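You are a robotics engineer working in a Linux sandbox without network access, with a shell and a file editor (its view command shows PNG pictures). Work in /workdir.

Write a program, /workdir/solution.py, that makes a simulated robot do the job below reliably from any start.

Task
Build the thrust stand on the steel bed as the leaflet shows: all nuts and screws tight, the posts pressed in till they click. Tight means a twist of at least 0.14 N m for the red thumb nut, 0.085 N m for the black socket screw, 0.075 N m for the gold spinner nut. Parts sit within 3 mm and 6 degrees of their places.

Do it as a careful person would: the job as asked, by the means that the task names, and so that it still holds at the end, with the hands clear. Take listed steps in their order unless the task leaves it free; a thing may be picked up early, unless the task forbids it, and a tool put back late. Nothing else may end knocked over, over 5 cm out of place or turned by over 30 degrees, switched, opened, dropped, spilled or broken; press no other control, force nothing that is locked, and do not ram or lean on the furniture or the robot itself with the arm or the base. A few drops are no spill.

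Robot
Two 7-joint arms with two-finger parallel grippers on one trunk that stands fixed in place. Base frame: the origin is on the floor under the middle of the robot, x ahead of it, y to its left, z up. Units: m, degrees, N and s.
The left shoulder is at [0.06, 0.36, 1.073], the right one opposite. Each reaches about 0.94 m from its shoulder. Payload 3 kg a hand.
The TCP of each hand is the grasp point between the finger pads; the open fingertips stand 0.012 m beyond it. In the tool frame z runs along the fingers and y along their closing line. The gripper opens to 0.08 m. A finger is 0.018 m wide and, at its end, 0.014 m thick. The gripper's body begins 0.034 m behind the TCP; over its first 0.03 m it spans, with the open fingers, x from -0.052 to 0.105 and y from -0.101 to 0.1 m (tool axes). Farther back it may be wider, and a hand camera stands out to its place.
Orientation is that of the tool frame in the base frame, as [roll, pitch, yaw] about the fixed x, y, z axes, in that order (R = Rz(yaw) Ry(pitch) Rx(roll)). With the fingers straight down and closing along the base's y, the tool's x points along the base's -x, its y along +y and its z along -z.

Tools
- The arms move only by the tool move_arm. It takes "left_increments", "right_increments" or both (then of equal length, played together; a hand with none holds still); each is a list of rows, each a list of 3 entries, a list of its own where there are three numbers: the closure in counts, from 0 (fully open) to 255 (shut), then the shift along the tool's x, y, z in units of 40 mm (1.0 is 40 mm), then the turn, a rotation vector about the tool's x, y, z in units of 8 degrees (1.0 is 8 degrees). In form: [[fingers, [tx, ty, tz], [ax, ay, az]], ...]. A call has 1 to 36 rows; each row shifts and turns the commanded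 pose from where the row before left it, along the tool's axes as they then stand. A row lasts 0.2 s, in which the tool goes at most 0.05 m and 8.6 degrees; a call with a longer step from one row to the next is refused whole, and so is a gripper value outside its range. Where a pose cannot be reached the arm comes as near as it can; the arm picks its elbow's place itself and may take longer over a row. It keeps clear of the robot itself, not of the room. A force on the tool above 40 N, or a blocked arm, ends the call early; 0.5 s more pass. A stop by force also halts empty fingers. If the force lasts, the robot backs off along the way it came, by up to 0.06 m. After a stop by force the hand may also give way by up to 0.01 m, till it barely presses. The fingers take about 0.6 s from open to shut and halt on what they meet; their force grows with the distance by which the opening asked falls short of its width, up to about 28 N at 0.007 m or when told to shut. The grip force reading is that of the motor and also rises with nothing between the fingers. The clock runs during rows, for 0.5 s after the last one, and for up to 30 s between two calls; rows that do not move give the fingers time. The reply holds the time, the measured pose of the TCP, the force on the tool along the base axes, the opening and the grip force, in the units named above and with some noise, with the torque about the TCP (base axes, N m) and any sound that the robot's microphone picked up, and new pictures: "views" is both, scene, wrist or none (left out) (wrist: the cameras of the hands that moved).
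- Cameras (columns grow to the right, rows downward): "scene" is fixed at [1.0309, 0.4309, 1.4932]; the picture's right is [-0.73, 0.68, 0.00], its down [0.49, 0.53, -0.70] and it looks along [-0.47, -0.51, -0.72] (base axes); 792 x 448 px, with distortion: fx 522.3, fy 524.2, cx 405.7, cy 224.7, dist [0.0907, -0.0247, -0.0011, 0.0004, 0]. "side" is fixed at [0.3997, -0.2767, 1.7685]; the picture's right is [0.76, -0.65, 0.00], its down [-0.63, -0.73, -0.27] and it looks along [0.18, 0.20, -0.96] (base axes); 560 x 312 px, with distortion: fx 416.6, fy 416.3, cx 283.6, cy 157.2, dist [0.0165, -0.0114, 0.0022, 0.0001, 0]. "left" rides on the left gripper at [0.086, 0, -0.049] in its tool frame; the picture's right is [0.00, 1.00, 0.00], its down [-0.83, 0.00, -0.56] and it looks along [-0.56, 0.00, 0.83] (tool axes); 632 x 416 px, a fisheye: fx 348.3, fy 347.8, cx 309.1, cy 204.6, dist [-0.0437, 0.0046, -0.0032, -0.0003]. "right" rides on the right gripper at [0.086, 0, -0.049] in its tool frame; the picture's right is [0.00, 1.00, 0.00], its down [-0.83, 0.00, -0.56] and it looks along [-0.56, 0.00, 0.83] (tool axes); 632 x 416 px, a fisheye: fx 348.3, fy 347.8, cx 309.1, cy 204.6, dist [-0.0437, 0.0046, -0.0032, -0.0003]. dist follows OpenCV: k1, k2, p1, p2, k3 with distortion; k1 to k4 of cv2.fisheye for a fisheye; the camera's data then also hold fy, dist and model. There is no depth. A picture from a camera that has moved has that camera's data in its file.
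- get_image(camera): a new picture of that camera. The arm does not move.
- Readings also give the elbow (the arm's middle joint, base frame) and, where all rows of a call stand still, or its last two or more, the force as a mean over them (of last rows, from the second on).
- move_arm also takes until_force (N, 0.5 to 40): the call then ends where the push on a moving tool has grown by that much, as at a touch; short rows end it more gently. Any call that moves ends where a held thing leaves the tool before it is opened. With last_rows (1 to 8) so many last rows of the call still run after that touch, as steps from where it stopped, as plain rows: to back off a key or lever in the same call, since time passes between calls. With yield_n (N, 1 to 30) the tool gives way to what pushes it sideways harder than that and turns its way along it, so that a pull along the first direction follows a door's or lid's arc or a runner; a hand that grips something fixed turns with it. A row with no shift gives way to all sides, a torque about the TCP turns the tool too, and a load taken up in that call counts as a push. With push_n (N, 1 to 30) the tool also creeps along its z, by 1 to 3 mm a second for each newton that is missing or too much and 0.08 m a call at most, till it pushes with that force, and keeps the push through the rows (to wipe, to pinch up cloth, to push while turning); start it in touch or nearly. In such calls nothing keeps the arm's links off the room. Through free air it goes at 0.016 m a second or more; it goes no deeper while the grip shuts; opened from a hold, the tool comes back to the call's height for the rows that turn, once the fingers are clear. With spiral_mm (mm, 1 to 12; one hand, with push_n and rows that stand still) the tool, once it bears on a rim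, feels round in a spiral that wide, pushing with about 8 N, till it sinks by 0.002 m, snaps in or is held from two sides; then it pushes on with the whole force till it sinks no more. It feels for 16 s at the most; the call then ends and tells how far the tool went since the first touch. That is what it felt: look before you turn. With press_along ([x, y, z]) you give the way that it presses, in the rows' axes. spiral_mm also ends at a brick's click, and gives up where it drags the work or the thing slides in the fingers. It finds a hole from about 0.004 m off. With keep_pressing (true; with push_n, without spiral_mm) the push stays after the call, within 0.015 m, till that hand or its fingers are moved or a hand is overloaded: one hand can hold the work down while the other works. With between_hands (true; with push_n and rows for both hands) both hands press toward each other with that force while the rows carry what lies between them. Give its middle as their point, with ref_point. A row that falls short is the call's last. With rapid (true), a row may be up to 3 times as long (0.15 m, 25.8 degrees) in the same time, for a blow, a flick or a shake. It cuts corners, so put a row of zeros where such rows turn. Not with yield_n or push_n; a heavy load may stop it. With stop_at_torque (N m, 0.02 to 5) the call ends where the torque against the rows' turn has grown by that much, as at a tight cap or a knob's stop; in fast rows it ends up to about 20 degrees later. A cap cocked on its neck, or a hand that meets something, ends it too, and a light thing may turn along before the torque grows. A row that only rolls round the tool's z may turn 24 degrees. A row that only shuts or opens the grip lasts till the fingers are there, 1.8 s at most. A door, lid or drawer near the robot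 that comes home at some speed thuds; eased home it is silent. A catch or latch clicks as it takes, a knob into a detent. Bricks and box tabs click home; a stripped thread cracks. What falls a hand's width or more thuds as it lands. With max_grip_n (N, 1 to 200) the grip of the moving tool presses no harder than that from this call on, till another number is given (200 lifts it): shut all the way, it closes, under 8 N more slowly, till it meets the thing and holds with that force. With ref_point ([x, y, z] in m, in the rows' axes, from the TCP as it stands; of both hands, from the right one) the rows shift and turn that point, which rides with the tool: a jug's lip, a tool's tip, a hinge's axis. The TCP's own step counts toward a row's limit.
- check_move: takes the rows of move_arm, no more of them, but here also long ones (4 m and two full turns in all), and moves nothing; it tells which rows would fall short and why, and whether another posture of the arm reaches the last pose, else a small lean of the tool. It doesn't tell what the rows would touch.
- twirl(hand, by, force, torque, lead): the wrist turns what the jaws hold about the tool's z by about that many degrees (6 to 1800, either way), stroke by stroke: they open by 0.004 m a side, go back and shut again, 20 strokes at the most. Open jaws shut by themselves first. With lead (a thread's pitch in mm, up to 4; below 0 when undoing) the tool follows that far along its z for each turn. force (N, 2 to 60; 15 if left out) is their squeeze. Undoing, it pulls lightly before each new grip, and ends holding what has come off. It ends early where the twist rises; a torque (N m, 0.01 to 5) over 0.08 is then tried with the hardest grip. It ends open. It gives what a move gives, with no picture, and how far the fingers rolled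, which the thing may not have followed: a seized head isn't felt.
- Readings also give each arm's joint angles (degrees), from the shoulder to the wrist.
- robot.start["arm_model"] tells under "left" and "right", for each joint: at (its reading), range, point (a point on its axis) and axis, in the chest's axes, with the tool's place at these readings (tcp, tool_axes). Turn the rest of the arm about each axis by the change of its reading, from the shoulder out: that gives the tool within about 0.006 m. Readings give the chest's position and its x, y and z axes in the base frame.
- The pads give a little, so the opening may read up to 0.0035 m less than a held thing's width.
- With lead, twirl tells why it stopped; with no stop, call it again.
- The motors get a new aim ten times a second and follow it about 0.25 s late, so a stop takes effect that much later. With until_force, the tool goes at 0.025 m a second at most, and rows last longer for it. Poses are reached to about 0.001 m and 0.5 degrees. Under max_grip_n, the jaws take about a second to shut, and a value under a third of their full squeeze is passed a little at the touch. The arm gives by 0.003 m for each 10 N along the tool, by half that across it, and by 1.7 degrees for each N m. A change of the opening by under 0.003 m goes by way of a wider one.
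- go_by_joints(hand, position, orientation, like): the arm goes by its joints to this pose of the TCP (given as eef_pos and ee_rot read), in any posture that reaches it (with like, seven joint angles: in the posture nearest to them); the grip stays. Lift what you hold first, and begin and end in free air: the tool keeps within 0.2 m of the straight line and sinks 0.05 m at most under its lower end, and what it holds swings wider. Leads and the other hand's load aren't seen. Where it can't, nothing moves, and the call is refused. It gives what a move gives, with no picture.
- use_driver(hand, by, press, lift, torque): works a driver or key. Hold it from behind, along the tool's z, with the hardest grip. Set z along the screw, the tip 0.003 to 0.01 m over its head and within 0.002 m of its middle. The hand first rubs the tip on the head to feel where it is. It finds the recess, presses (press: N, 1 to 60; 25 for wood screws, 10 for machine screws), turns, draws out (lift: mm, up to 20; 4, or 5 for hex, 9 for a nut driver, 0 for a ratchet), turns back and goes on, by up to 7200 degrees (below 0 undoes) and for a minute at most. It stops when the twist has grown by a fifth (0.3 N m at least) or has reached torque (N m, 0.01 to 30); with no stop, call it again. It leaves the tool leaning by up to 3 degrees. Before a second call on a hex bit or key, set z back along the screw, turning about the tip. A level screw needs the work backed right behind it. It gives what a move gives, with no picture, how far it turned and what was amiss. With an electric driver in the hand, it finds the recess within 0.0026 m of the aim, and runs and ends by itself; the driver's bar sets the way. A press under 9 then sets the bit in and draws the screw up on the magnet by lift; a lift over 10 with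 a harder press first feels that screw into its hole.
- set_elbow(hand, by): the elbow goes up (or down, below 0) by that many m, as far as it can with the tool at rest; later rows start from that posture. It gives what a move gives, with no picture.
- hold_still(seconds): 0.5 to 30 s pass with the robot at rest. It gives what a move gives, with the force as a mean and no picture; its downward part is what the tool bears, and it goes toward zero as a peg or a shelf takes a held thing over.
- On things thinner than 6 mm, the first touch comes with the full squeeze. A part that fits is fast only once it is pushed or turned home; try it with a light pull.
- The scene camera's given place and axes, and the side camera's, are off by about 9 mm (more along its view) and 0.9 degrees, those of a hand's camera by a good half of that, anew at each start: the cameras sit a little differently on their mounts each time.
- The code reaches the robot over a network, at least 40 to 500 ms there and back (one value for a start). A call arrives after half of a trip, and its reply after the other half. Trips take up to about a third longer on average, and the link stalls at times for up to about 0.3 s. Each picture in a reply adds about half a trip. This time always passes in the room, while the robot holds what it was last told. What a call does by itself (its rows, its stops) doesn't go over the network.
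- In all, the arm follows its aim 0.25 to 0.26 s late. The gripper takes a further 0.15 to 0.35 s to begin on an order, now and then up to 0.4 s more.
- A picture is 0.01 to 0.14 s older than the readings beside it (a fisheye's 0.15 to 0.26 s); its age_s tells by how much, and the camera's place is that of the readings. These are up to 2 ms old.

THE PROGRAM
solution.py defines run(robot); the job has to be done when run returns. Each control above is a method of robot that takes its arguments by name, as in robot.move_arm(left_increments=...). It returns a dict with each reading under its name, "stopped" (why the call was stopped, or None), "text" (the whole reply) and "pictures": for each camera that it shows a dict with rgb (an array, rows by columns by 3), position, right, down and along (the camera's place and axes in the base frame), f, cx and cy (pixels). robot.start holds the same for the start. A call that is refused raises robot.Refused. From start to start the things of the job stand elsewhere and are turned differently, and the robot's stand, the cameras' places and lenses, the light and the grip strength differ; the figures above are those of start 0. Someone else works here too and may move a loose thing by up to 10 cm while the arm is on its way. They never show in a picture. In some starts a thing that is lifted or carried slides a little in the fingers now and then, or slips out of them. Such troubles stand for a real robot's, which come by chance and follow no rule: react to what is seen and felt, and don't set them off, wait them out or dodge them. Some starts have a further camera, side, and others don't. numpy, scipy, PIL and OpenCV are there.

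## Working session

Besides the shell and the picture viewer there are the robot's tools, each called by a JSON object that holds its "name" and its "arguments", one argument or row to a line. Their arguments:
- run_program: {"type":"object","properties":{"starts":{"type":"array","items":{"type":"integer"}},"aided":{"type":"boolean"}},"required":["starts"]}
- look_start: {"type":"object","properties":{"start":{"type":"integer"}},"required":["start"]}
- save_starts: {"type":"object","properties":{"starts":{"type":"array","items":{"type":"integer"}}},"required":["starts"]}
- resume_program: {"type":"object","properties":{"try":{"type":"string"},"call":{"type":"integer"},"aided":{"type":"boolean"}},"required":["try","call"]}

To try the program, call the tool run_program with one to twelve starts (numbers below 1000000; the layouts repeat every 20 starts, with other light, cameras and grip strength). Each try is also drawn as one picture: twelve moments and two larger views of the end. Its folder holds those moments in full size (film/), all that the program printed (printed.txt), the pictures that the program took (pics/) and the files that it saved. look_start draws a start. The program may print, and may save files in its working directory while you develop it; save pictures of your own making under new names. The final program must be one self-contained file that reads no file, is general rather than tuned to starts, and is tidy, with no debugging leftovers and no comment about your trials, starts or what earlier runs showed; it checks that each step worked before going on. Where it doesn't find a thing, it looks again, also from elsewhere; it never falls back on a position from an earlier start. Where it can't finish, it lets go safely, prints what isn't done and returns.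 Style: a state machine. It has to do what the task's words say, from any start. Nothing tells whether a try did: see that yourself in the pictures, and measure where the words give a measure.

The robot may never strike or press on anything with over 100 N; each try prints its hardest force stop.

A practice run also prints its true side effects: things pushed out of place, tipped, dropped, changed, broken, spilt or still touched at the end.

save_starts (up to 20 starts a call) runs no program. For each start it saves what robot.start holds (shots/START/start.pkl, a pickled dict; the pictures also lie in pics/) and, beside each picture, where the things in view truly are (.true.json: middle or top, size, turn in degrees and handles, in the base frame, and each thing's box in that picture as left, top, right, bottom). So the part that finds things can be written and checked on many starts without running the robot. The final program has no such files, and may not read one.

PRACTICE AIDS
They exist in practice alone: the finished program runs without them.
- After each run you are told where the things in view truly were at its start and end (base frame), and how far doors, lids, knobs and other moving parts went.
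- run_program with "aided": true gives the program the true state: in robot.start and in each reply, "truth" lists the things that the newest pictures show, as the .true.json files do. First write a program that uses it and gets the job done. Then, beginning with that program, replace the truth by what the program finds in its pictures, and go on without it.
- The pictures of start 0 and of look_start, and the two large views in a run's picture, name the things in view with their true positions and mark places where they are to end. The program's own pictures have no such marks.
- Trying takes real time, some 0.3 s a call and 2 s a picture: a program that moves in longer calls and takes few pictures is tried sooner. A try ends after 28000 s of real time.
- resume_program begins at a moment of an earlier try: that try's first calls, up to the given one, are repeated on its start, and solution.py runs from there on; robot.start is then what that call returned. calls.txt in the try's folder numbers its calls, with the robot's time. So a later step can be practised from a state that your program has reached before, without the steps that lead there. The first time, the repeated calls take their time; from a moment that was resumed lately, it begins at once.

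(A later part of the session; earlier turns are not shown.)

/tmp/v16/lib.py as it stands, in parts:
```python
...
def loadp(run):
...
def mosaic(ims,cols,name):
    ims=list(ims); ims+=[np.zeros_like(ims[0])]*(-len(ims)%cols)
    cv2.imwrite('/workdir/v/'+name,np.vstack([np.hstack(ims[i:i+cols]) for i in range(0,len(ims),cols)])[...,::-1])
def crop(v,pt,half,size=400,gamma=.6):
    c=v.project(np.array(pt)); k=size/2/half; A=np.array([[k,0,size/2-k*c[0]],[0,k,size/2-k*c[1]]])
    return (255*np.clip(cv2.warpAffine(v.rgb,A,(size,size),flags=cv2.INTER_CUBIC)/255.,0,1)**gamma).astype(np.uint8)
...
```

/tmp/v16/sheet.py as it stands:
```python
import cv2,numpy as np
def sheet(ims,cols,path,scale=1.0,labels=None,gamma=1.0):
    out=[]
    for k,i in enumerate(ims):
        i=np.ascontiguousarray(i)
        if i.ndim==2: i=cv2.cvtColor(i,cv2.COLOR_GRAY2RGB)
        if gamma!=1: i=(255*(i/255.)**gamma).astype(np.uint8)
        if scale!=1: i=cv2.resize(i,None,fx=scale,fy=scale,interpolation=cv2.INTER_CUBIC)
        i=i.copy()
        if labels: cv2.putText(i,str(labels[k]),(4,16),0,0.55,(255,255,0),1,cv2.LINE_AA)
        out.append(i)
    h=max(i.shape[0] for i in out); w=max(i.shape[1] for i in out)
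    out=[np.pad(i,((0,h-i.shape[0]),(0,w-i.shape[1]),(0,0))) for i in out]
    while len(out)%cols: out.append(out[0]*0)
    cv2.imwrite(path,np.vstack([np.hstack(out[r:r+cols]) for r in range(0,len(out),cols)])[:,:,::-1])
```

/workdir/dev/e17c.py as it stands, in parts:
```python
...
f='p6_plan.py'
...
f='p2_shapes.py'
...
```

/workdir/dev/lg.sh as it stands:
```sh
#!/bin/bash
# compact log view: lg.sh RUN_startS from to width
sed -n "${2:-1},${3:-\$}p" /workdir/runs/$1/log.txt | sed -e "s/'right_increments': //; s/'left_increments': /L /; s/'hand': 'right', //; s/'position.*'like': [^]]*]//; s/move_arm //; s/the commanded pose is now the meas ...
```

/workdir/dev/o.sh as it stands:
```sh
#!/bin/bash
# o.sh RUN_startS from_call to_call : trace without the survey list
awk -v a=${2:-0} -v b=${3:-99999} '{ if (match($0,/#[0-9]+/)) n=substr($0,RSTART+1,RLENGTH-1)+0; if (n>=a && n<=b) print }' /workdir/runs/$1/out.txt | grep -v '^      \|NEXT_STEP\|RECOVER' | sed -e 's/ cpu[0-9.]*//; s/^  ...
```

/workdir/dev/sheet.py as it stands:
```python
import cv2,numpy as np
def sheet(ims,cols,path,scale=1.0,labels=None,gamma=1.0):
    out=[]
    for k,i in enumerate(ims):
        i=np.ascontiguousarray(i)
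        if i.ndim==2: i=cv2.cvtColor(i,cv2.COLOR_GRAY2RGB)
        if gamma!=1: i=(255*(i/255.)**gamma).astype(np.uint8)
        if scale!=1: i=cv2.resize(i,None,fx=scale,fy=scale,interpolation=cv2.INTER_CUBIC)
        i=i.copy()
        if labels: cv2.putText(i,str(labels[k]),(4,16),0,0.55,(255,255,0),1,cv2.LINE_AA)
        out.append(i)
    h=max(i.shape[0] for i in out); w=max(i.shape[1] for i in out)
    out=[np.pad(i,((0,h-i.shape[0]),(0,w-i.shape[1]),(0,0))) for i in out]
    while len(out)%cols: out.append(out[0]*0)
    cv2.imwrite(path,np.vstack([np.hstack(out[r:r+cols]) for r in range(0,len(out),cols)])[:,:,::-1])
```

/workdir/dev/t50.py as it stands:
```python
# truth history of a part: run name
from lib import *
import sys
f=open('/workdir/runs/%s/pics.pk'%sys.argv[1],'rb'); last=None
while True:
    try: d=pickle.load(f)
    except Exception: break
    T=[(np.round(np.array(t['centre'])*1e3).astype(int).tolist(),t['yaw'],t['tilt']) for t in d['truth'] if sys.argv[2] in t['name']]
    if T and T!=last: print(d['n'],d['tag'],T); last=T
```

```bash
cd /workdir/dev; cat > f.sh <<'E'
#!/bin/bash
# f.sh RUN_startS from to : trace without bed tracking lines
./o.sh $1 ${2:-0} ${3:-99999} ${4:-150} | grep -v ' bed err\| posture \|^#[0-9]* settle [0-9.]* ([^)]*) \(rack\|driver stand\)' | uniq
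E
chmod +x f.sh; for s in 61 62 65 67 68 73 74 64; do echo "== $s: $(grep '!!' ../runs/019_start$s/out.txt | sed 's/ *!! //; s/Trouble //; s/Dropped injected drop of the/DROP/; s/the //g' | tr '\n' ';')"; done; echo; ./f.sh 019_start61 640 800 | head -90
```

```text
== 61: #210 DROP motor;#233 DROP motor;#294 DROP screw;#351 DROP screw;#466 DROP driver;#577 screw is not tight yet;#634 propeller is no longer where it was;#707 fingers did not get propeller;#740 DROP propeller;#752 no hand can get at propeller;#760 no hand can get at propeller;#768 no hand can get at propeller;
== 62: #287 screw is not tight yet;#356 DROP propeller;#446 DROP spinner nut;#503 spinner nut has to be gripped anew;#585 DROP post;#613 DROP post;#762 DROP guard ring;#783 DROP guard ring;#826 guard ring can't be found;#870 fingers did not get guard ring;#914 guard ring touched something too early;#917 Dropped guard ring has slipped out of fingers;#948 guard ring can't be found;#972 guard ring can't be found;
== 65: #154 fingers did not get thumb nut;#376 screw is not tight yet;#390 screw is not tight yet;#437 DROP propeller;#464 fingers did not get propeller;#530 propeller can't be found;#596 propeller can't be found;#661 propeller can't be found;#736 propeller does not come free;#812 propeller can't be found;
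== 67: #240 DROP motor;#294 DROP motor;#344 DROP screw;#369 DROP screw;#383 no hand can get at screw;#391 no hand can get at screw;#399 no hand can get at screw;#409 no hand can get at screw;
== 68: #373 DROP propeller;#436 propeller can't be found;#483 DROP spinner nut;#565 DROP post;#593 DROP post;#619 fingers did not get post;#639 fingers did not get post;#655 fingers did not get post;#787 DROP guard ring;#811 DROP guard ring;
== 73: #218 DROP motor;#245 DROP motor;#306 motor can't be found;#369 motor can't be found;#435 motor can't be found;#498 motor can't be found;
== 74: #336 screw is not tight yet;#370 screw is not tight yet;#424 DROP propeller;#479 DROP spinner nut;#612 DROP post;#684 post can't be found;#743 post can't be found;#809 post can't be found;#879 post can't be found;
== 64: #214 DROP motor;#281 motor can't be found;#331 motor can't be found;#376 motor can't be found;#420 motor can't be found;

#643 candidates 0.06(659.4,-389.7,780.0 y98.3 l33.2) 0.06(659.4,-389.7,780.0 y-81.7 l33.2) 0.05(663.1,-391.6,780.0 y94.4 l33.2)
#643 examine None 
#647 candidates 0.73(614.1,-386.0,748.8 y-83.5 l180.0) 0.73(614.1,-386.0,748.8 y96.5 l180.0) 0.65(614.1,-386.0,748.8 y-83.5 l179.4)
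#660 candidates 0.58(613.9,-386.0,748.8 y-83.4 l180.0) 0.58(613.9,-386.0,748.8 y96.6 l180.0) 0.50(614.1,-385.9,748.8 y-83.4 l177.7)
#660 examine (613.9,-386.0,748.8 y-83.4 l180.0) propeller err(-0.1,-0.0,0.3) yaw-0.4 tl180
#660 t2101 GRIP propeller sb1.0
grasp None
#660 t2101 STAGE propeller sb1.0
grasp right tool(613.7,-383.6,756.0 y-83.4 l15.0) [0.  0.  9.5] open30
#671 in hand 0.42 moved(0.0,0.1,0.0) turned 0.1 propeller err(0.3,-0.3,-0.6) yaw0.1 tl180
#679 t2156 LOCATE propeller sb2.0
#685 candidates 0.26(476.4,-133.4,762.5 y52.4 l158.9) 0.26(476.4,-133.4,762.5 y-127.6 l158.9) 0.24(478.0,-133.9,763.5 y-127.5 l146.8)
#685 examine None 
#690 candidates 0.64(468.1,-136.8,739.8 y62.3 l0.0) 0.56(468.7,-137.2,738.6 y61.5 l3.8) 0.41(467.9,-136.2,748.8 y56.0 l180.0)
#696 candidates 0.57(467.9,-137.0,739.8 y61.9 l0.0) 0.49(467.9,-137.1,740.0 y61.9 l0.4) 0.49(467.9,-137.1,740.0 y61.9 l0.3)
#696 examine (467.9,-137.0,739.8 y61.9 l0.0) propeller err(-0.1,0.0,0.3) yaw-0.1 tl0
#696 t2233 GRIP propeller sb2.0
grasp right tool(467.9,-137.0,755.3 y61.9 l0.0) [0. 0. 7.] open30
#698 settle 0.79 (467.8,-137.1,739.8 y61.8 l0.0) propeller err(-0.2,-0.1,0.3) yaw-0.2 tl0
grasp right tool(467.8,-137.1,755.3 y61.8 l0.0) [0. 0. 7.] open30
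!! #707 Trouble the fingers did not get the propeller
#708 t2258 LOCATE propeller sb3.0
#715 candidates 0.04(471.6,-114.1,769.6 y-132.1 l33.2) 0.03(467.1,-118.8,768.0 y-128.5 l30.0) 0.02(464.9,-113.7,767.0 y51.4 l33.2)
#715 examine None 
#719 candidates 0.71(469.1,-45.1,739.8 y62.4 l0.0) 0.64(469.2,-45.0,739.7 y62.2 l1.5) 0.44(469.0,-44.3,746.5 y-120.6 l168.6)
#727 candidates 0.54(469.0,-44.7,739.8 y62.3 l0.0) 0.47(468.8,-44.7,739.7 y62.2 l2.3) 0.47(469.1,-44.7,739.6 y62.4 l1.0)
#727 examine (469.0,-44.7,739.8 y62.3 l0.0) propeller err(-0.0,0.3,0.3) yaw0.3 tl0
#727 t2340 GRIP propeller sb3.0
grasp right tool(469.0,-44.7,755.3 y62.3 l0.0) [0. 0. 7.] open30
#729 settle 0.82 (468.6,-44.8,739.8 y62.2 l0.0) propeller err(-0.4,0.2,0.3) yaw0.2 tl0
grasp right tool(468.6,-44.8,755.3 y62.2 l0.0) [0. 0. 7.] open30
#738 in hand 0.66 moved(0.2,0.1,0.5) turned 0.1 propeller err(0.5,0.3,0.2) yaw0.2 tl0
#738 t2363 CARRY propeller sb3.0
INJECTED drop of propeller row 13
!! #740 Dropped injected drop of the propeller
#741 t2370 LOCATE propeller sb4.0
#745 candidates 0.73(606.5,-138.8,749.8 y83.9 l0.0) 0.66(606.4,-138.8,749.8 y84.0 l1.5) 0.45(605.9,-138.6,758.8 y78.6 l180.0)
#752 candidates 0.64(606.2,-138.6,749.8 y83.9 l0.0) 0.58(606.0,-138.6,749.9 y83.8 l2.6) 0.58(606.0,-138.6,749.9 y83.8 l2.6)
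#752 examine (606.2,-138.6,749.8 y83.9 l0.0) propeller err(0.2,0.4,0.3) yaw-0.1 tl0
#752 t2406 GRIP propeller sb4.0
grasp None
#752 t2406 STAGE propeller sb4.0
grasp None
!! #752 Trouble no hand can get at the propeller
#753 t2418 LOCATE propeller sb7.0
#760 candidates 0.64(606.5,-138.5,749.8 y83.9 l0.0) 0.57(606.2,-138.6,749.8 y83.9 l2.4) 0.57(606.2,-138.6,749.8 y83.9 l2.3)
#760 examine (606.5,-138.5,749.8 y83.9 l0.0) propeller err(0.5,0.5,0.3) yaw-0.1 tl0
#760 t2442 GRIP propeller sb7.0
grasp None
#760 t2442 STAGE propeller sb7.0
grasp None
!! #760 Trouble no hand can get at the propeller
#761 t2455 LOCATE propeller sb10.0
#768 candidates 0.62(606.3,-138.4,749.8 y84.0 l0.0) 0.55(606.0,-138.5,749.8 y83.9 l3.0) 0.55(606.0,-138.5,749.8 y83.9 l2.9)
#768 examine (606.3,-138.4,749.8 y84.0 l0.0) propeller err(0.3,0.6,0.3) yaw0.0 tl0
#768 t2480 GRIP propeller sb10.0
grasp None
#768 t2480 STAGE propeller sb10.0
grasp None
!! #768 Trouble no hand can get at the propeller
#768 t2480 GIVE_UP propeller sb13.0
END t2495
```

```bash
cd /workdir/dev; ./f.sh 019_start67 344 410 | head -50; python3 t50.py 019_start67 screw | tail -4;  echo ==65; ./f.sh 019_start65 437 530 | head -40; python3 t50.py 019_start65 "pink prop" | tail -5; echo ==73;  ./f.sh 019_start73 245 306 | head -30; python3 t50.py 019_start73 "motor" | tail -3; echo ==74; ./f.sh 019_start74 612 684 | head -30; python3 t50.py 019_start74 "post" | tail -2;  python3 t50.py 019_start74 "pink" | tail -5
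```

```text
!! #344 Dropped injected drop of the screw
#345 t1191 LOCATE screw sb1.0
#349 candidates 0.83(523.6,-259.3,749.2 y-0.0 l0.0) 0.75(523.8,-259.3,749.3 y0.3 l0.9) 0.41(524.7,-258.5,770.5 y-179.8 l175.8)
#355 candidates 0.58(523.6,-259.6,749.2 y-0.0 l0.0) 0.52(523.6,-259.6,749.5 y-0.9 l0.4) 0.51(523.6,-259.5,749.5 y-1.0 l0.4)
#355 examine (523.6,-259.6,749.2 y-0.0 l0.0) screw err(0.6,-0.6,-0.8) yaw0.0 tl0
#355 t1222 GRIP screw sb1.0
grasp right tool(519.7,-259.1,774.2 y172.5 l0.0) [4. 0. 8.] open26
#357 settle 0.44 (523.0,-259.8,749.2 y0.0 l0.0) screw err(-0.0,-0.8,-0.8) yaw0.0 tl0
grasp right tool(519.0,-259.3,774.2 y172.5 l0.0) [4. 0. 8.] open26
#367 in hand 0.41 moved(0.0,-0.0,-0.0) turned 0.0 screw err(-0.3,0.8,-1.2) yaw0.0 tl3
#367 t1245 CARRY screw sb1.0
INJECTED drop of screw row 3
!! #369 Dropped injected drop of the screw
#370 t1249 LOCATE screw sb2.0
#374 candidates 0.63(444.1,-254.8,738.8 y120.5 l1.3) 0.63(444.1,-254.8,738.8 y-59.5 l1.3) 0.57(445.0,-247.4,740.6 y80.4 l28.0)
#383 candidates 0.58(444.4,-254.9,739.5 y1.6 l0.3) 0.57(444.5,-254.9,739.4 y120.8 l0.1) 0.19(445.1,-255.1,760.9 y-179.7 l167.0)
#383 examine (444.4,-254.9,739.5 y1.6 l0.3) screw err(0.4,0.1,-0.5) yaw0.0 tl0
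#383 t1301 GRIP screw sb2.0
grasp None
#383 t1301 STAGE screw sb2.0
grasp None
!! #383 Trouble no hand can get at the screw
#384 t1332 LOCATE screw sb5.0
#391 candidates 0.54(444.5,-255.1,739.1 y-1.0 l0.5) 0.52(444.5,-255.0,739.1 y3.4 l0.1) 0.51(444.5,-255.1,739.1 y1.2 l0.4)
#391 examine (444.5,-255.1,739.1 y-1.0 l0.5) screw err(0.5,-0.0,-0.9) yaw0.0 tl0
#391 t1355 GRIP screw sb5.0
grasp None
#391 t1355 STAGE screw sb5.0
grasp None
!! #391 Trouble no hand can get at the screw
#392 t1386 LOCATE screw sb8.0
#399 candidates 0.63(444.6,-255.2,739.5 y-0.9 l0.2) 0.62(444.6,-255.0,739.5 y1.6 l0.2) 0.16(442.7,-253.4,742.3 y-48.0 l81.0)
#399 examine (444.6,-255.2,739.5 y-0.9 l0.2) screw err(0.5,-0.1,-0.5) yaw0.0 tl0
#399 t1409 GRIP screw sb8.0
grasp None
#399 t1409 STAGE screw sb8.0
grasp None
!! #399 Trouble no hand can get at the screw
#400 t1440 LOCATE screw sb11.0
#409 candidates 0.49(444.4,-255.2,739.5 y-0.9 l1.5) 0.49(444.4,-255.2,739.5 y-0.9 l1.5) 0.48(444.7,-254.8,739.7 y0.3 l1.8)
#409 examine (444.4,-255.2,739.5 y-0.9 l1.5) screw err(0.3,-0.0,-0.5) yaw0.0 tl0
#409 t1466 GRIP screw sb11.0
grasp None
#409 t1466 STAGE screw sb11.0
grasp None
!! #409 Trouble no hand can get at the screw
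#409 t1466 GIVE_UP screw sb14.0
END t1503
342 grip screw [([444, -255, 749], 91.0, 0), ([398, -364, 794], 112.0, 1)]
347 locate screw [([444, -255, 749], 91.0, 0), ([523, -259, 759], 164.0, 0)]
367 grip screw [([444, -255, 749], 91.0, 0), ([522, -261, 804], 162.0, 3)]
372 locate screw [([444, -255, 749], 91.0, 0), ([522, -283, 749], -133.0, 180)]
==65
!! #437 Dropped injected drop of the propeller
#438 t1477 LOCATE propeller sb1.0
#442 candidates 0.62(632.5,-360.1,739.7 y138.1 l9.7) 0.62(633.9,-360.5,739.8 y137.8 l0.0) 0.42(634.9,-361.3,748.8 y-45.9 l180.0)
#451 candidates 0.52(634.3,-360.9,744.7 y137.7 l5.0) 0.52(634.5,-360.7,744.6 y137.6 l7.7) 0.43(632.7,-361.8,742.2 y138.0 l13.5)
#451 examine (634.3,-360.9,744.7 y137.7 l5.0) propeller err(0.1,0.8,0.2) yaw-0.3 tl0
#451 t1514 GRIP propeller sb1.0
grasp right tool(610.4,-339.0,754.1 y137.7 l0.7) roll5 [2.5 0.  4. ] open34
#453 settle 0.76 (634.0,-361.4,744.7 y138.3 l5.0) propeller err(-0.2,0.3,0.2) yaw0.3 tl0
grasp right tool(655.9,-382.1,758.8 y138.3 l0.7) roll5 [0.  0.  9.5] open34
#455 settle 0.77 (634.0,-361.3,744.7 y138.3 l5.0) propeller err(-0.3,0.4,0.2) yaw0.3 tl0
grasp right tool(655.9,-382.0,758.8 y138.3 l0.7) roll5 [0.  0.  9.5] open34
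!! #464 Trouble the fingers did not get the propeller
#465 t1543 LOCATE propeller sb2.0
#471 candidates 0.26(630.4,-366.9,751.2 y-33.0 l21.1) 0.26(633.5,-361.1,748.8 y131.5 l180.0) 0.25(630.9,-367.1,751.1 y147.5 l33.2)
#471 examine None 
#476 candidates 0.42(630.8,-358.1,756.2 y-33.0 l30.0) 0.42(633.1,-362.3,749.1 y145.1 l38.8) 0.38(633.3,-361.9,751.1 y151.7 l33.2)
#482 candidates 0.29(631.1,-366.6,751.1 y-32.7 l33.2) 0.28(631.1,-366.6,751.1 y147.3 l33.2) 0.27(631.4,-367.1,751.2 y-32.2 l21.1)
#482 examine None 
#488 candidates 0.30(631.9,-367.6,751.1 y-33.2 l33.2) 0.29(631.9,-367.6,751.1 y146.8 l33.2) 0.25(636.2,-363.6,756.2 y-31.0 l30.0)
#488 examine None 
#494 candidates 0.19(644.0,-376.3,751.2 y151.6 l21.1) 0.18(645.3,-376.9,751.1 y-30.5 l33.2) 0.18(650.0,-380.5,741.5 y141.2 l15.0)
#494 examine None 
#506 candidates 0.38(631.1,-359.8,752.2 y145.8 l44.4) 0.36(630.4,-366.3,751.1 y-32.3 l33.2) 0.34(629.0,-365.3,751.1 y147.5 l33.2)
#514 candidates 0.26(630.3,-366.8,748.1 y-34.6 l23.7) 0.26(630.8,-367.7,751.1 y147.2 l33.2) 0.26(629.4,-366.3,751.2 y-33.1 l21.1)
#514 examine None 
#521 candidates 0.36(631.7,-367.4,751.1 y-32.7 l33.2) 0.33(630.9,-366.8,751.1 y147.2 l33.2) 0.29(633.5,-362.0,756.2 y-30.7 l30.0)
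#521 examine None 
#530 candidates 0.07(886.3,-448.5,751.0 y-20.2 l150.0) 0.07(886.3,-448.5,751.0 y159.8 l150.0) 0.07(890.4,-454.6,750.2 y159.6 l165.0)
#530 examine None 
!! #530 Trouble the propeller can't be found
3 prepare  [([628, -377, 757], -78.0, 0)]
435 grip propeller [([628, -377, 804], -78.0, 0)]
440 locate propeller [([634, -362, 749], -42.0, 0)]
467 locate propeller [([632, -366, 752], -39.0, 90)]
740 locate propeller [([632, -368, 752], -20.0, 90)]
==73
!! #245 Dropped injected drop of the motor
#246 t793 LOCATE motor sb2.0
#250 candidates 0.37(611.4,-320.6,756.8 y-80.8 l96.0) 0.36(609.0,-321.1,755.9 y-80.7 l84.3) 0.35(608.0,-321.1,755.2 y-80.7 l81.0)
#257 candidates 0.21(608.7,-320.9,755.2 y-80.7 l81.0) 0.20(609.4,-320.8,755.4 y-80.8 l83.9) 0.20(609.4,-320.8,755.4 y-80.8 l84.0)
#257 examine None 
#263 candidates 0.20(610.2,-332.5,755.9 y103.7 l30.0) 0.20(591.5,-325.7,769.6 y104.2 l82.2) 0.19(613.4,-323.2,759.5 y87.1 l33.2)
#263 examine None 
#270 candidates 0.25(612.2,-320.9,756.8 y-80.8 l96.0) 0.21(612.4,-320.8,757.8 y-80.6 l97.6) 0.21(592.6,-324.9,771.0 y91.7 l95.2)
#270 examine None 
#282 candidates 0.40(609.0,-321.5,755.2 y-82.1 l81.0) 0.39(609.3,-321.3,755.0 y-80.6 l84.3) 0.37(612.2,-320.8,756.8 y-80.6 l96.0)
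#292 candidates 0.24(608.7,-321.1,755.2 y-80.8 l81.0) 0.22(609.4,-321.0,755.7 y-80.8 l83.9) 0.22(609.4,-321.0,755.7 y-80.8 l83.9)
#292 examine None 
#299 candidates 0.12(328.5,122.1,756.8 y90.1 l96.0) 0.11(334.2,142.5,769.6 y87.2 l82.2) 0.11(326.3,138.8,755.2 y78.3 l81.0)
#299 examine None 
#306 candidates 0.23(607.1,-302.0,739.4 y99.2 l0.0) 0.22(603.7,-287.8,773.4 y93.0 l132.0) 0.22(592.0,-303.7,764.8 y100.4 l95.8)
#306 examine None 
!! #306 Trouble the motor can't be found
221 locate motor [([517, -183, 765], 56.0, 96)]
243 grip motor [([517, -184, 810], 56.0, 96)]
248 locate motor [([620, -319, 755], 99.0, 96)]
==74
!! #612 Dropped injected drop of the post
#613 t1872 LOCATE post sb1.0
#617 candidates 0.33(601.8,-147.7,787.0 y-107.6 l62.0) 0.30(549.3,-79.6,774.3 y179.4 l107.0) 0.29(601.8,-148.0,786.4 y-107.4 l63.0)
#623 candidates 0.20(603.7,-138.9,760.4 y-144.6 l88.6) 0.19(604.6,-150.9,761.9 y178.9 l90.0) 0.17(605.0,-228.8,761.9 y-176.7 l90.1)
#623 examine None 
#635 candidates 0.26(541.2,-81.0,750.3 y-80.2 l89.6) 0.19(637.4,-67.4,748.3 y-0.4 l92.0) 0.18(563.3,-67.3,748.3 y-179.7 l92.0)
#635 examine None 
#646 candidates 0.24(577.9,-193.1,789.7 y97.3 l77.0) 0.22(582.6,-167.7,825.2 y-82.1 l122.0) 0.21(580.9,-186.4,787.0 y100.9 l62.0)
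#646 examine None 
#658 candidates 0.40(345.9,-536.9,745.7 y85.3 l77.0) 0.34(356.0,-442.0,764.3 y-82.6 l107.0) 0.34(348.5,-150.3,743.0 y-83.6 l62.0)
#667 candidates 0.23(341.7,-448.1,748.3 y90.3 l92.0) 0.22(341.7,-520.5,748.3 y-90.3 l92.0) 0.22(342.2,-530.0,745.7 y92.8 l77.0)
#667 examine None 
#674 candidates 0.25(343.5,-376.7,742.2 y-178.3 l89.9) 0.25(342.7,-455.1,748.3 y-90.4 l92.0) 0.25(343.6,-426.0,742.2 y179.3 l90.0)
#674 examine None 
#684 candidates 0.20(355.7,-127.5,748.3 y89.4 l92.0) 0.20(355.8,-137.4,748.3 y89.5 l92.0) 0.20(355.4,-155.2,748.3 y89.8 l92.0)
#684 examine None 
!! #684 Trouble the post can't be found
610 grip post [([490, 85, 784], -90.0, 0), ([490, 40, 784], -90.0, 0), ([489, -4, 830], -90.0, 0)]
615 locate post [([490, 85, 784], -90.0, 0), ([490, 40, 784], -90.0, 0), ([555, -129, 788], -96.0, 0)]
449 carry propeller [([586, -223, 863], -90.0, 0)]
465 check propeller [([587, -225, 814], -90.0, 0)]
482 locate spinner nut [([587, -225, 814], -98.0, 0)]
586 check spinner nut [([586, -226, 814], -98.0, 0)]
597 check spinner nut [([585, -226, 814], -98.0, 0)]
```

```bash
cd /workdir/dev; cat > t70.py <<'E'
# pictures of where lost parts truly lie: run:call:truthname ...
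from lib import *
import sys
ims=[]
for spec in sys.argv[1:]:
    run,ns,name,half=spec.split(':'); V=loadp('019_start'+run)
    for n in ns.split(','):
        v=[v for v in V if v.n>=int(n)][0]
        T=[t for u in V if u.n<=v.n for t in u.truth if name in t['name']]
        t=T[-1]
        im=crop(v,t['centre'],float(half),size=380); cv2.putText(im,'%s #%d'%(run,v.n),(4,16),0,.55,(255,255,0),1); ims.append(im)
mosaic(ims,4,'a.png')
E
python3 t70.py 58:104,106:"load cell":130 66:82,84:"load cell":170 63:132,134:"load cell":170 73:249,251:motor:110 65:470,474:"pink prop":130 74:616,618:post:140
```

```text
(no output)
```

View /workdir/v/a.png

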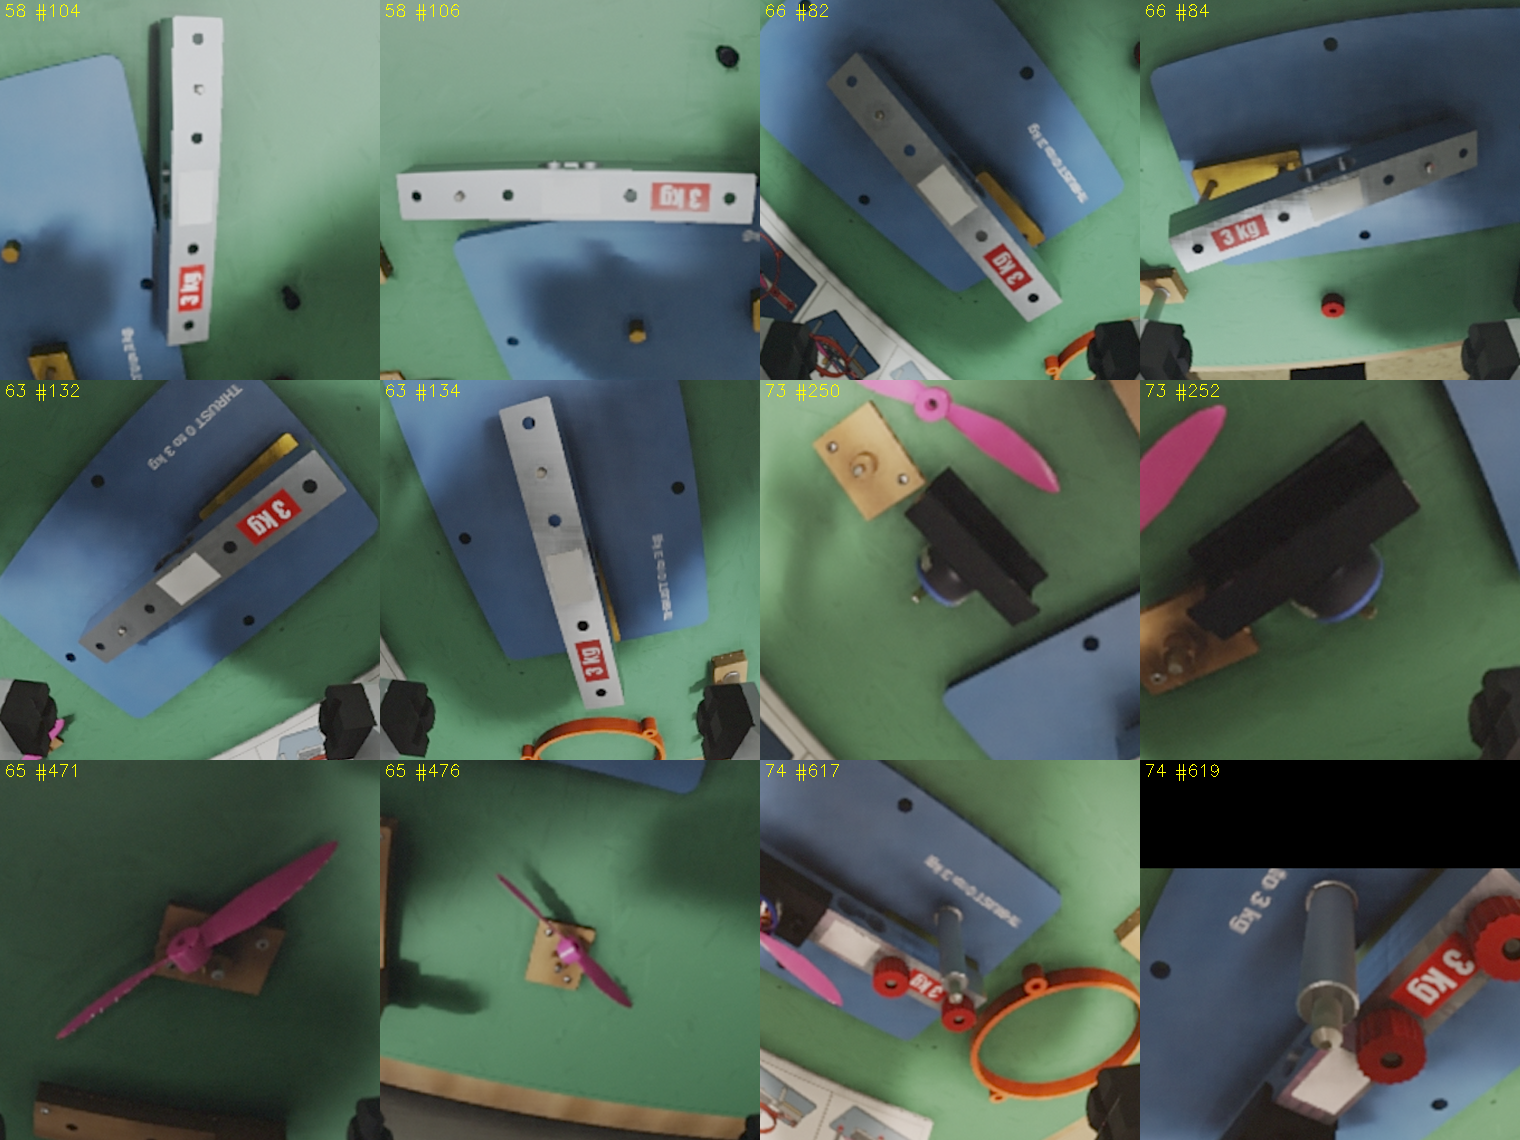

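```bash
cd /workdir/dev; grep -A24 "mount \[" ../runs/019_start67/out.txt | grep "screw\|nut"; echo ==62; ./f.sh 019_start62 783 920 140 | head -70; python3 t50.py 019_start62 "guard ring" | tail -12;  python3 t50.py 019_start62 "steel bed" | tail -4
```

```text
      thumb nut (449.3,-194.9,739.2 y0.0 l0.0)
      thumb nut (384.3,-30.2,739.2 y-0.0 l0.0)
      screw (399.2,-364.3,739.2 y-0.0 l0.0)
      screw (444.6,-255.4,739.2 y-0.0 l0.0)
      spinner nut (448.3,-80.6,739.2 y-0.0 l0.0)
==62
!! #783 Dropped injected drop of the guard ring
#784 t2409 LOCATE guard ring sb2.0
#788 candidates 0.24(645.4,-289.2,824.0 y-114.3 l33.2) 0.24(649.7,-293.6,810.1 y-151.4 l21.1) 0.23(645.1,-294.1,823.9 y16.7 l33.2)
#794 candidates 0.17(636.5,-275.2,803.8 y-91.5 l0.5) 0.15(630.9,-283.7,813.9 y-60.6 l21.1) 0.14(636.4,-275.6,808.8 y-91.8 l1.5)
#794 examine None 
#801 candidates 0.13(636.5,-275.5,808.6 y-94.7 l0.5) 0.13(634.1,-279.6,821.9 y-106.0 l30.0) 0.13(635.6,-275.4,803.5 y-90.6 l2.3)
#801 examine None 
#814 candidates 0.20(627.7,-274.9,820.5 y8.3 l30.0) 0.19(636.7,-274.7,824.0 y118.4 l33.2) 0.19(636.4,-275.5,803.7 y-92.8 l0.8)
#820 candidates 0.17(635.9,-275.2,803.9 y-89.8 l0.7) 0.16(636.3,-275.4,808.0 y-89.9 l1.0) 0.15(640.5,-283.0,821.9 y-109.1 l30.0)
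#820 examine None 
#826 candidates 0.17(631.8,-279.5,813.9 y-112.5 l21.1) 0.15(635.9,-275.6,800.9 y-90.5 l0.9) 0.15(645.8,-285.6,823.9 y11.6 l33.2)
#826 examine None 
!! #826 Trouble the guard ring can't be found
#827 t2695 LOCATE guard ring sb5.0
#831 candidates 0.25(647.9,-289.2,823.9 y18.8 l33.2) 0.24(647.8,-289.6,823.9 y-39.2 l33.2) 0.23(647.4,-291.2,824.0 y-128.8 l33.2)
#837 candidates 0.14(636.1,-275.5,804.7 y-92.3 l0.8) 0.13(635.8,-276.2,809.3 y-89.3 l0.2) 0.13(627.4,-280.7,813.9 y-50.2 l21.1)
#837 examine None 
#843 candidates 0.22(635.9,-276.8,790.0 y-115.2 l33.2) 0.20(635.8,-277.2,790.0 y112.7 l33.2) 0.14(635.6,-277.4,790.1 y112.6 l33.5)
#843 examine None 
#856 candidates 0.76(633.0,-280.1,798.2 y125.3 l28.8) 0.21(636.3,-275.5,801.5 y-90.3 l0.8) 0.20(632.9,-270.8,824.0 y-99.6 l33.2)
#862 candidates 0.78(633.1,-280.2,797.5 y125.3 l28.4) 0.19(635.8,-275.5,801.3 y-88.7 l0.1) 0.14(635.7,-275.3,808.7 y-88.8 l0.7)
#862 examine (633.1,-280.2,797.5 y125.3 l28.4) guard ring err(0.1,-0.5,-0.5) yaw-4.7 tl28
#862 t2904 GRIP guard ring sb5.0
grasp None
#862 t2904 STAGE guard ring sb5.0
grasp right tool(633.2,-203.3,811.7 y132.7 l3.9) roll40 [6.5 0.  9.5] open48
!! #870 Trouble the fingers did not get the guard ring
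#871 t2923 LOCATE guard ring sb7.0
#875 candidates 0.11(735.5,-286.1,759.5 y-37.0 l15.0) 0.11(628.1,-235.8,827.6 y87.0 l33.2) 0.10(690.9,-385.2,769.9 y-4.7 l21.1)
#887 candidates 0.72(592.5,-283.3,767.7 y-141.8 l20.5) 0.72(592.5,-283.3,767.7 y-25.1 l20.5) 0.57(591.9,-282.5,769.9 y-24.8 l21.1)
#893 candidates 0.72(592.7,-283.6,767.5 y-141.9 l20.4)
#893 examine (592.7,-283.6,767.5 y-141.9 l20.4) guard ring err(-0.3,-0.3,2.0) yaw0.1 tl20
#893 t3032 GRIP guard ring sb7.0
grasp right tool(597.2,-355.4,779.7 y-173.2 l5.3) [0. 0. 4.] open20
#895 settle 0.79 (592.4,-283.2,767.5 y-141.9 l20.4) guard ring err(-0.6,0.1,2.0) yaw0.1 tl20
grasp right tool(597.0,-355.0,779.7 y-173.2 l5.3) [0. 0. 4.] open20
#905 in hand 0.18 moved(0.1,-0.1,-0.3) turned 0.2 guard ring err(3.4,1.1,4.3) yaw-1.1 tl8
#905 t3052 CARRY guard ring sb7.0
#907 in hand 0.13 moved(-0.0,0.1,0.6) turned 0.3 guard ring err(1.7,-4.8,-6.6) yaw-25.6 tl65
#907 t3056 SET_IN guard ring sb7.0
!! #914 Trouble the guard ring touched something too early
#915 t3065 CARRY guard ring sb8.0
!! #917 Dropped the guard ring has slipped out of the fingers
#917 t3068 LOCATE guard ring sb9.0
3 prepare  [([679, 19, 748], 145.0, 0)]
760 grip guard ring [([677, 17, 794], 147.0, 0)]
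765 locate guard ring [([678, -266, 791], 160.0, 31)]
781 grip guard ring [([680, -264, 835], 162.0, 30)]
786 locate guard ring [([627, -285, 805], -110.0, 28)]
873 locate guard ring [([585, -288, 773], -142.0, 20)]
905 grip guard ring [([582, -291, 814], -141.0, 8)]
907 carry guard ring [([627, -270, 871], 175.0, 65)]
919 locate guard ring [([578, -233, 797], 121.0, 5)]
259 check screw [([637, -245, 768], -90.0, 0)]
571 check spinner nut [([636, -246, 768], -90.0, 0)]
907 carry guard ring [([631, -249, 768], -93.0, 0)]
919 locate guard ring [([610, -258, 768], -103.0, 0)]
```

```bash
cd /workdir/dev; echo ==68; ./f.sh 019_start68 373 450 130 | grep -v "^#[0-9]* t[0-9]" | head -24;  python3 t50.py 019_start68 "pink" | tail -7; ./f.sh 019_start68 593 690 140 | head -50; python3 t50.py 019_start68 "guard post" | sed -n 3,12p; echo ==65; ./f.sh 019_start65 140 175 | head -14; ./lg.sh 019_start65 150 154 200
```

```text
==68
!! #373 Dropped injected drop of the propeller
#378 candidates 0.47(670.9,-370.1,755.8 y161.2 l33.2) 0.47(670.9,-370.1,755.8 y-18.8 l33.2) 0.41(678.3,-372.6,759.5 y-32.9 l158.9)
#384 candidates 0.31(678.1,-374.7,755.3 y151.6 l154.9) 0.31(678.1,-374.7,755.3 y-28.4 l154.9) 0.30(678.7,-374.6,756.2 y151.4 l165.
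#384 examine None 
#390 candidates 0.37(677.7,-376.1,753.9 y-18.1 l21.1) 0.37(677.7,-376.1,753.9 y161.9 l21.1) 0.34(678.3,-375.4,753.3 y151.8 l163.5)
#390 examine None 
#396 candidates 0.21(623.1,-344.7,758.5 y147.8 l170.5) 0.20(623.0,-344.6,758.4 y-32.2 l170.9) 0.19(623.8,-344.3,758.6 y-31.5 l180.
#396 examine None 
#408 candidates 0.60(678.4,-370.5,742.4 y-22.1 l17.2) 0.47(677.7,-374.0,759.5 y150.8 l158.9) 0.47(677.7,-374.0,759.5 y-29.2 l158.9
#416 candidates 0.48(679.3,-370.7,742.8 y-22.0 l20.0) 0.48(679.3,-370.7,742.8 y-22.0 l20.0) 0.31(678.5,-375.1,752.9 y151.6 l142.3)
#416 examine None 
#426 candidates 0.32(678.2,-374.9,753.7 y-28.2 l145.4) 0.32(678.0,-374.6,755.2 y-28.2 l156.8) 0.30(680.2,-375.2,758.5 y150.5 l146.
#426 examine None 
#436 candidates 0.33(675.6,-376.2,752.2 y-18.4 l15.0) 0.32(678.5,-374.6,758.5 y150.5 l146.8) 0.32(678.5,-374.6,758.5 y-29.5 l146.8
#436 examine None 
!! #436 Trouble the propeller can't be found
#441 candidates 0.48(677.8,-374.8,753.9 y152.2 l157.2) 0.47(676.8,-375.5,752.1 y161.7 l23.4) 0.47(676.8,-375.5,752.1 y-18.3 l23.4)
#447 candidates 0.45(679.4,-371.0,743.0 y158.1 l17.3) 0.32(678.2,-375.2,753.4 y152.4 l157.0) 0.32(678.2,-375.2,753.4 y152.4 l157.0
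#447 examine (679.4,-371.0,743.0 y158.1 l17.3) propeller err(0.4,1.7,-2.7) yaw1.1 tl29
grasp right tool(672.7,-373.5,760.5 y156.8 l16.0) [6.5 0.  9.5] open30
#449 settle 0.49 (678.8,-372.0,743.0 y156.7 l17.3) propeller err(-0.3,0.7,-2.7) yaw-0.3 tl29
grasp right tool(672.0,-374.3,760.5 y155.3 l16.0) [6.5 0.  9.5] open30
461 carry propeller [([638, -274, 867], -89.0, 1)]
463 carry propeller [([638, -273, 863], -90.0, 2)]
473 check propeller [([638, -274, 814], -90.0, 0)]
552 check spinner nut [([637, -274, 814], -90.0, 0)]
623 locate post [([638, -274, 814], -89.0, 0)]
814 locate guard ring [([638, -274, 815], -94.0, 2)]
834 grip guard ring [([638, -274, 814], -96.0, 0)]
!! #593 Dropped injected drop of the post
#594 t2231 LOCATE post sb2.0
#598 candidates 0.69(622.6,-369.5,758.3 y-89.8 l92.0) 0.62(622.7,-369.4,758.0 y-99.3 l92.1) 0.56(621.6,-295.8,758.3 y91.3 l92.0)
#609 candidates 0.80(622.9,-369.1,758.3 y-89.4 l92.0) 0.74(622.9,-369.1,758.0 y-9.1 l91.5) 0.74(622.9,-369.1,758.0 y-9.0 l91.5)
#609 examine (622.9,-369.1,758.3 y-89.4 l92.0) post err(-0.5,-0.1,-0.0) yaw0.0 tl92
#609 t2265 GRIP post sb2.0
grasp None
#609 t2265 STAGE post sb2.0
grasp right tool(617.1,-347.9,764.8 y-129.4 l15.0) roll40 [6.5 0.  9.5] open57
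!! #619 Trouble the fingers did not get the post
#620 t2299 LOCATE post sb4.0
#629 candidates 0.71(607.7,-364.1,758.3 y-105.1 l92.0) 0.68(607.7,-363.9,757.7 y-176.5 l91.9) 0.68(607.7,-363.8,757.7 y-176.6 l91.9)
#629 examine (607.7,-364.1,758.3 y-105.1 l92.0) post err(-0.3,-0.4,-0.0) yaw0.0 tl92
#629 t2319 GRIP post sb4.0
grasp None
#629 t2319 STAGE post sb4.0
grasp right tool(611.8,-339.3,765.9 y-145.1 l25.0) roll40 [0.  0.  9.5] open57
!! #639 Trouble the fingers did not get the post
#640 t2357 LOCATE post sb6.0
#649 candidates 0.77(592.3,-355.1,758.3 y-118.0 l92.0) 0.70(592.3,-355.1,758.3 y-76.3 l91.8) 0.54(627.1,-289.4,755.7 y-152.5 l87.4)
#649 examine (592.3,-355.1,758.3 y-118.0 l92.0) post err(0.2,0.5,-0.0) yaw0.0 tl92
#649 t2377 GRIP post sb6.0
grasp None
#649 t2377 STAGE post sb6.0
grasp right tool(599.4,-332.8,766.8 y-158.0 l0.0) roll40 [6.5 0.  9.5] open57
!! #655 Trouble the fingers did not get the post
#656 t2400 LOCATE post sb8.0
#666 candidates 0.64(581.2,-343.0,758.3 y-133.1 l92.0) 0.58(581.2,-343.1,758.3 y154.8 l91.9) 0.36(625.3,-295.3,758.3 y48.0 l92.0)
#666 examine (581.2,-343.0,758.3 y-133.1 l92.0) post err(0.2,-0.3,-0.0) yaw0.0 tl92
#666 t2423 GRIP post sb8.0
grasp None
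#666 t2423 STAGE post sb8.0
grasp right tool(597.1,-326.0,765.5 y-133.1 l30.0) [0.  0.  9.5] open21
#679 in hand 0.28 moved(-0.6,-0.6,-8.9) turned 3.2 post err(2.7,2.1,1.1) yaw0.0 tl124
#686 t2480 LOCATE post sb9.0
568 locate post [([540, 35, 784], -90.0, 0), ([540, -10, 784], -90.0, 0), ([560, -229, 757], -89.0, 93)]
591 grip post [([540, 35, 784], -90.0, 0), ([540, -10, 784], -90.0, 0), ([560, -229, 801], -88.0, 93)]
596 locate post [([540, 35, 784], -90.0, 0), ([540, -10, 784], -90.0, 0), ([623, -331, 757], -178.0, 92)]
623 locate post [([540, 35, 784], -90.0, 0), ([540, -10, 784], -90.0, 0), ([618, -327, 757], 166.0, 92)]
643 locate post [([540, 35, 784], -90.0, 0), ([540, -10, 784], -90.0, 0), ([610, -322, 757], -68.0, 92)]
660 locate post [([540, 35, 784], -90.0, 0), ([540, -10, 784], -90.0, 0), ([607, -315, 757], -53.0, 92)]
679 stage post [([540, 35, 784], -90.0, 0), ([540, -10, 784], -90.0, 0), ([603, -318, 792], -123.0, 124)]
688 locate post [([540, 35, 784], -90.0, 0), ([540, -10, 784], -90.0, 0), ([464, -141, 747], 142.0, 92)]
703 grip post [([540, 35, 784], -90.0, 0), ([540, -10, 784], -90.0, 0), ([464, -141, 793], 142.0, 92)]
707 carry post [([540, 35, 784], -90.0, 0), ([540, -10, 784], -90.0, 0), ([637, -354, 823], 123.0, 0)]
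==65
#142 t446 CHECK thumb nut sb0.0
#143 holder 0.84 (586.9,-92.6,783.9 y-29.7 l0.1) rel (0.1,-0.1,0.1 y60.0 l0.1) thumb err(-0.1,0.4,-0.1) yaw0.0 tl0
#143 holder 0.76 (587.1,-92.7,784.9 y-29.8 l3.8) rel (0.2,0.0,1.1 y60.0 l3.8) thumb err(-0.2,-0.0,0.9) yaw0.0 tl0
#143 holder 0.35 (587.0,-92.5,795.7 y-29.7 l0.3) rel (-0.0,0.0,11.9 y60.0 l0.3) thumb err(0.1,0.5,11.7) yaw0.0 tl0
#143 t447 GRIP thumb nut sb0.0
grasp right tool(393.0,-297.3,756.7 y15.0 l10.0) [0. 0. 7.] open36
#145 settle 0.70 (391.9,-297.6,739.8 y0.0 l0.0) thumb err(-0.1,0.4,-0.2) yaw0.0 tl0
grasp right tool(393.0,-297.3,756.7 y15.0 l10.0) [0. 0. 7.] open36
!! #154 Trouble the fingers did not get the thumb nut
#155 t469 LOCATE thumb nut sb1.0
#164 candidates 0.03(366.2,-309.3,748.4 y-48.3 l75.0) 0.03(383.8,-307.1,752.9 y64.5 l105.0) 0.02(370.8,-300.4,741.9 y160.0 l15.0)
#164 examine None 
#168 candidates 0.86(411.6,-371.0,739.8 y-0.0 l0.0) 0.80(411.7,-370.8,739.5 y-0.9 l0.7) 0.64(411.7,-371.0,756.7 y179.1 l178.9)
#150 {1 rows g140} t461.6 p[0.3928,-0.2977,0.781] r[179.9,-10.0,-165.0] F[0.4,0.5,0.3] w0.0359 gf0.0  
#151 {1 rows g140} t462.6 p[0.393,-0.2976,0.7812] r[179.9,-10.0,-165.0] F[0.0,0.8,-0.6] w0.0359 gf0.0  
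#152 {7 rows g140,until_force: 3.0} t464.9 p[0.3928,-0.2964,0.7573] r[179.9,-10.0,-165.0] F[0.4,-0.2,0.4] w0.0359 gf0.1  
#153 {1 rows g255} t466.3 p[0.3928,-0.2964,0.7573] r[179.9,-10.0,-165.0] F[-0.4,0.3,-0.4] w0.0001 gf24.0  
#154 {1 rows g140} t467.7 p[0.3928,-0.2964,0.7573] r[179.9,-10.0,-165.0] F[1.1,0.0,0.1] w0.0357 gf0.2  
```

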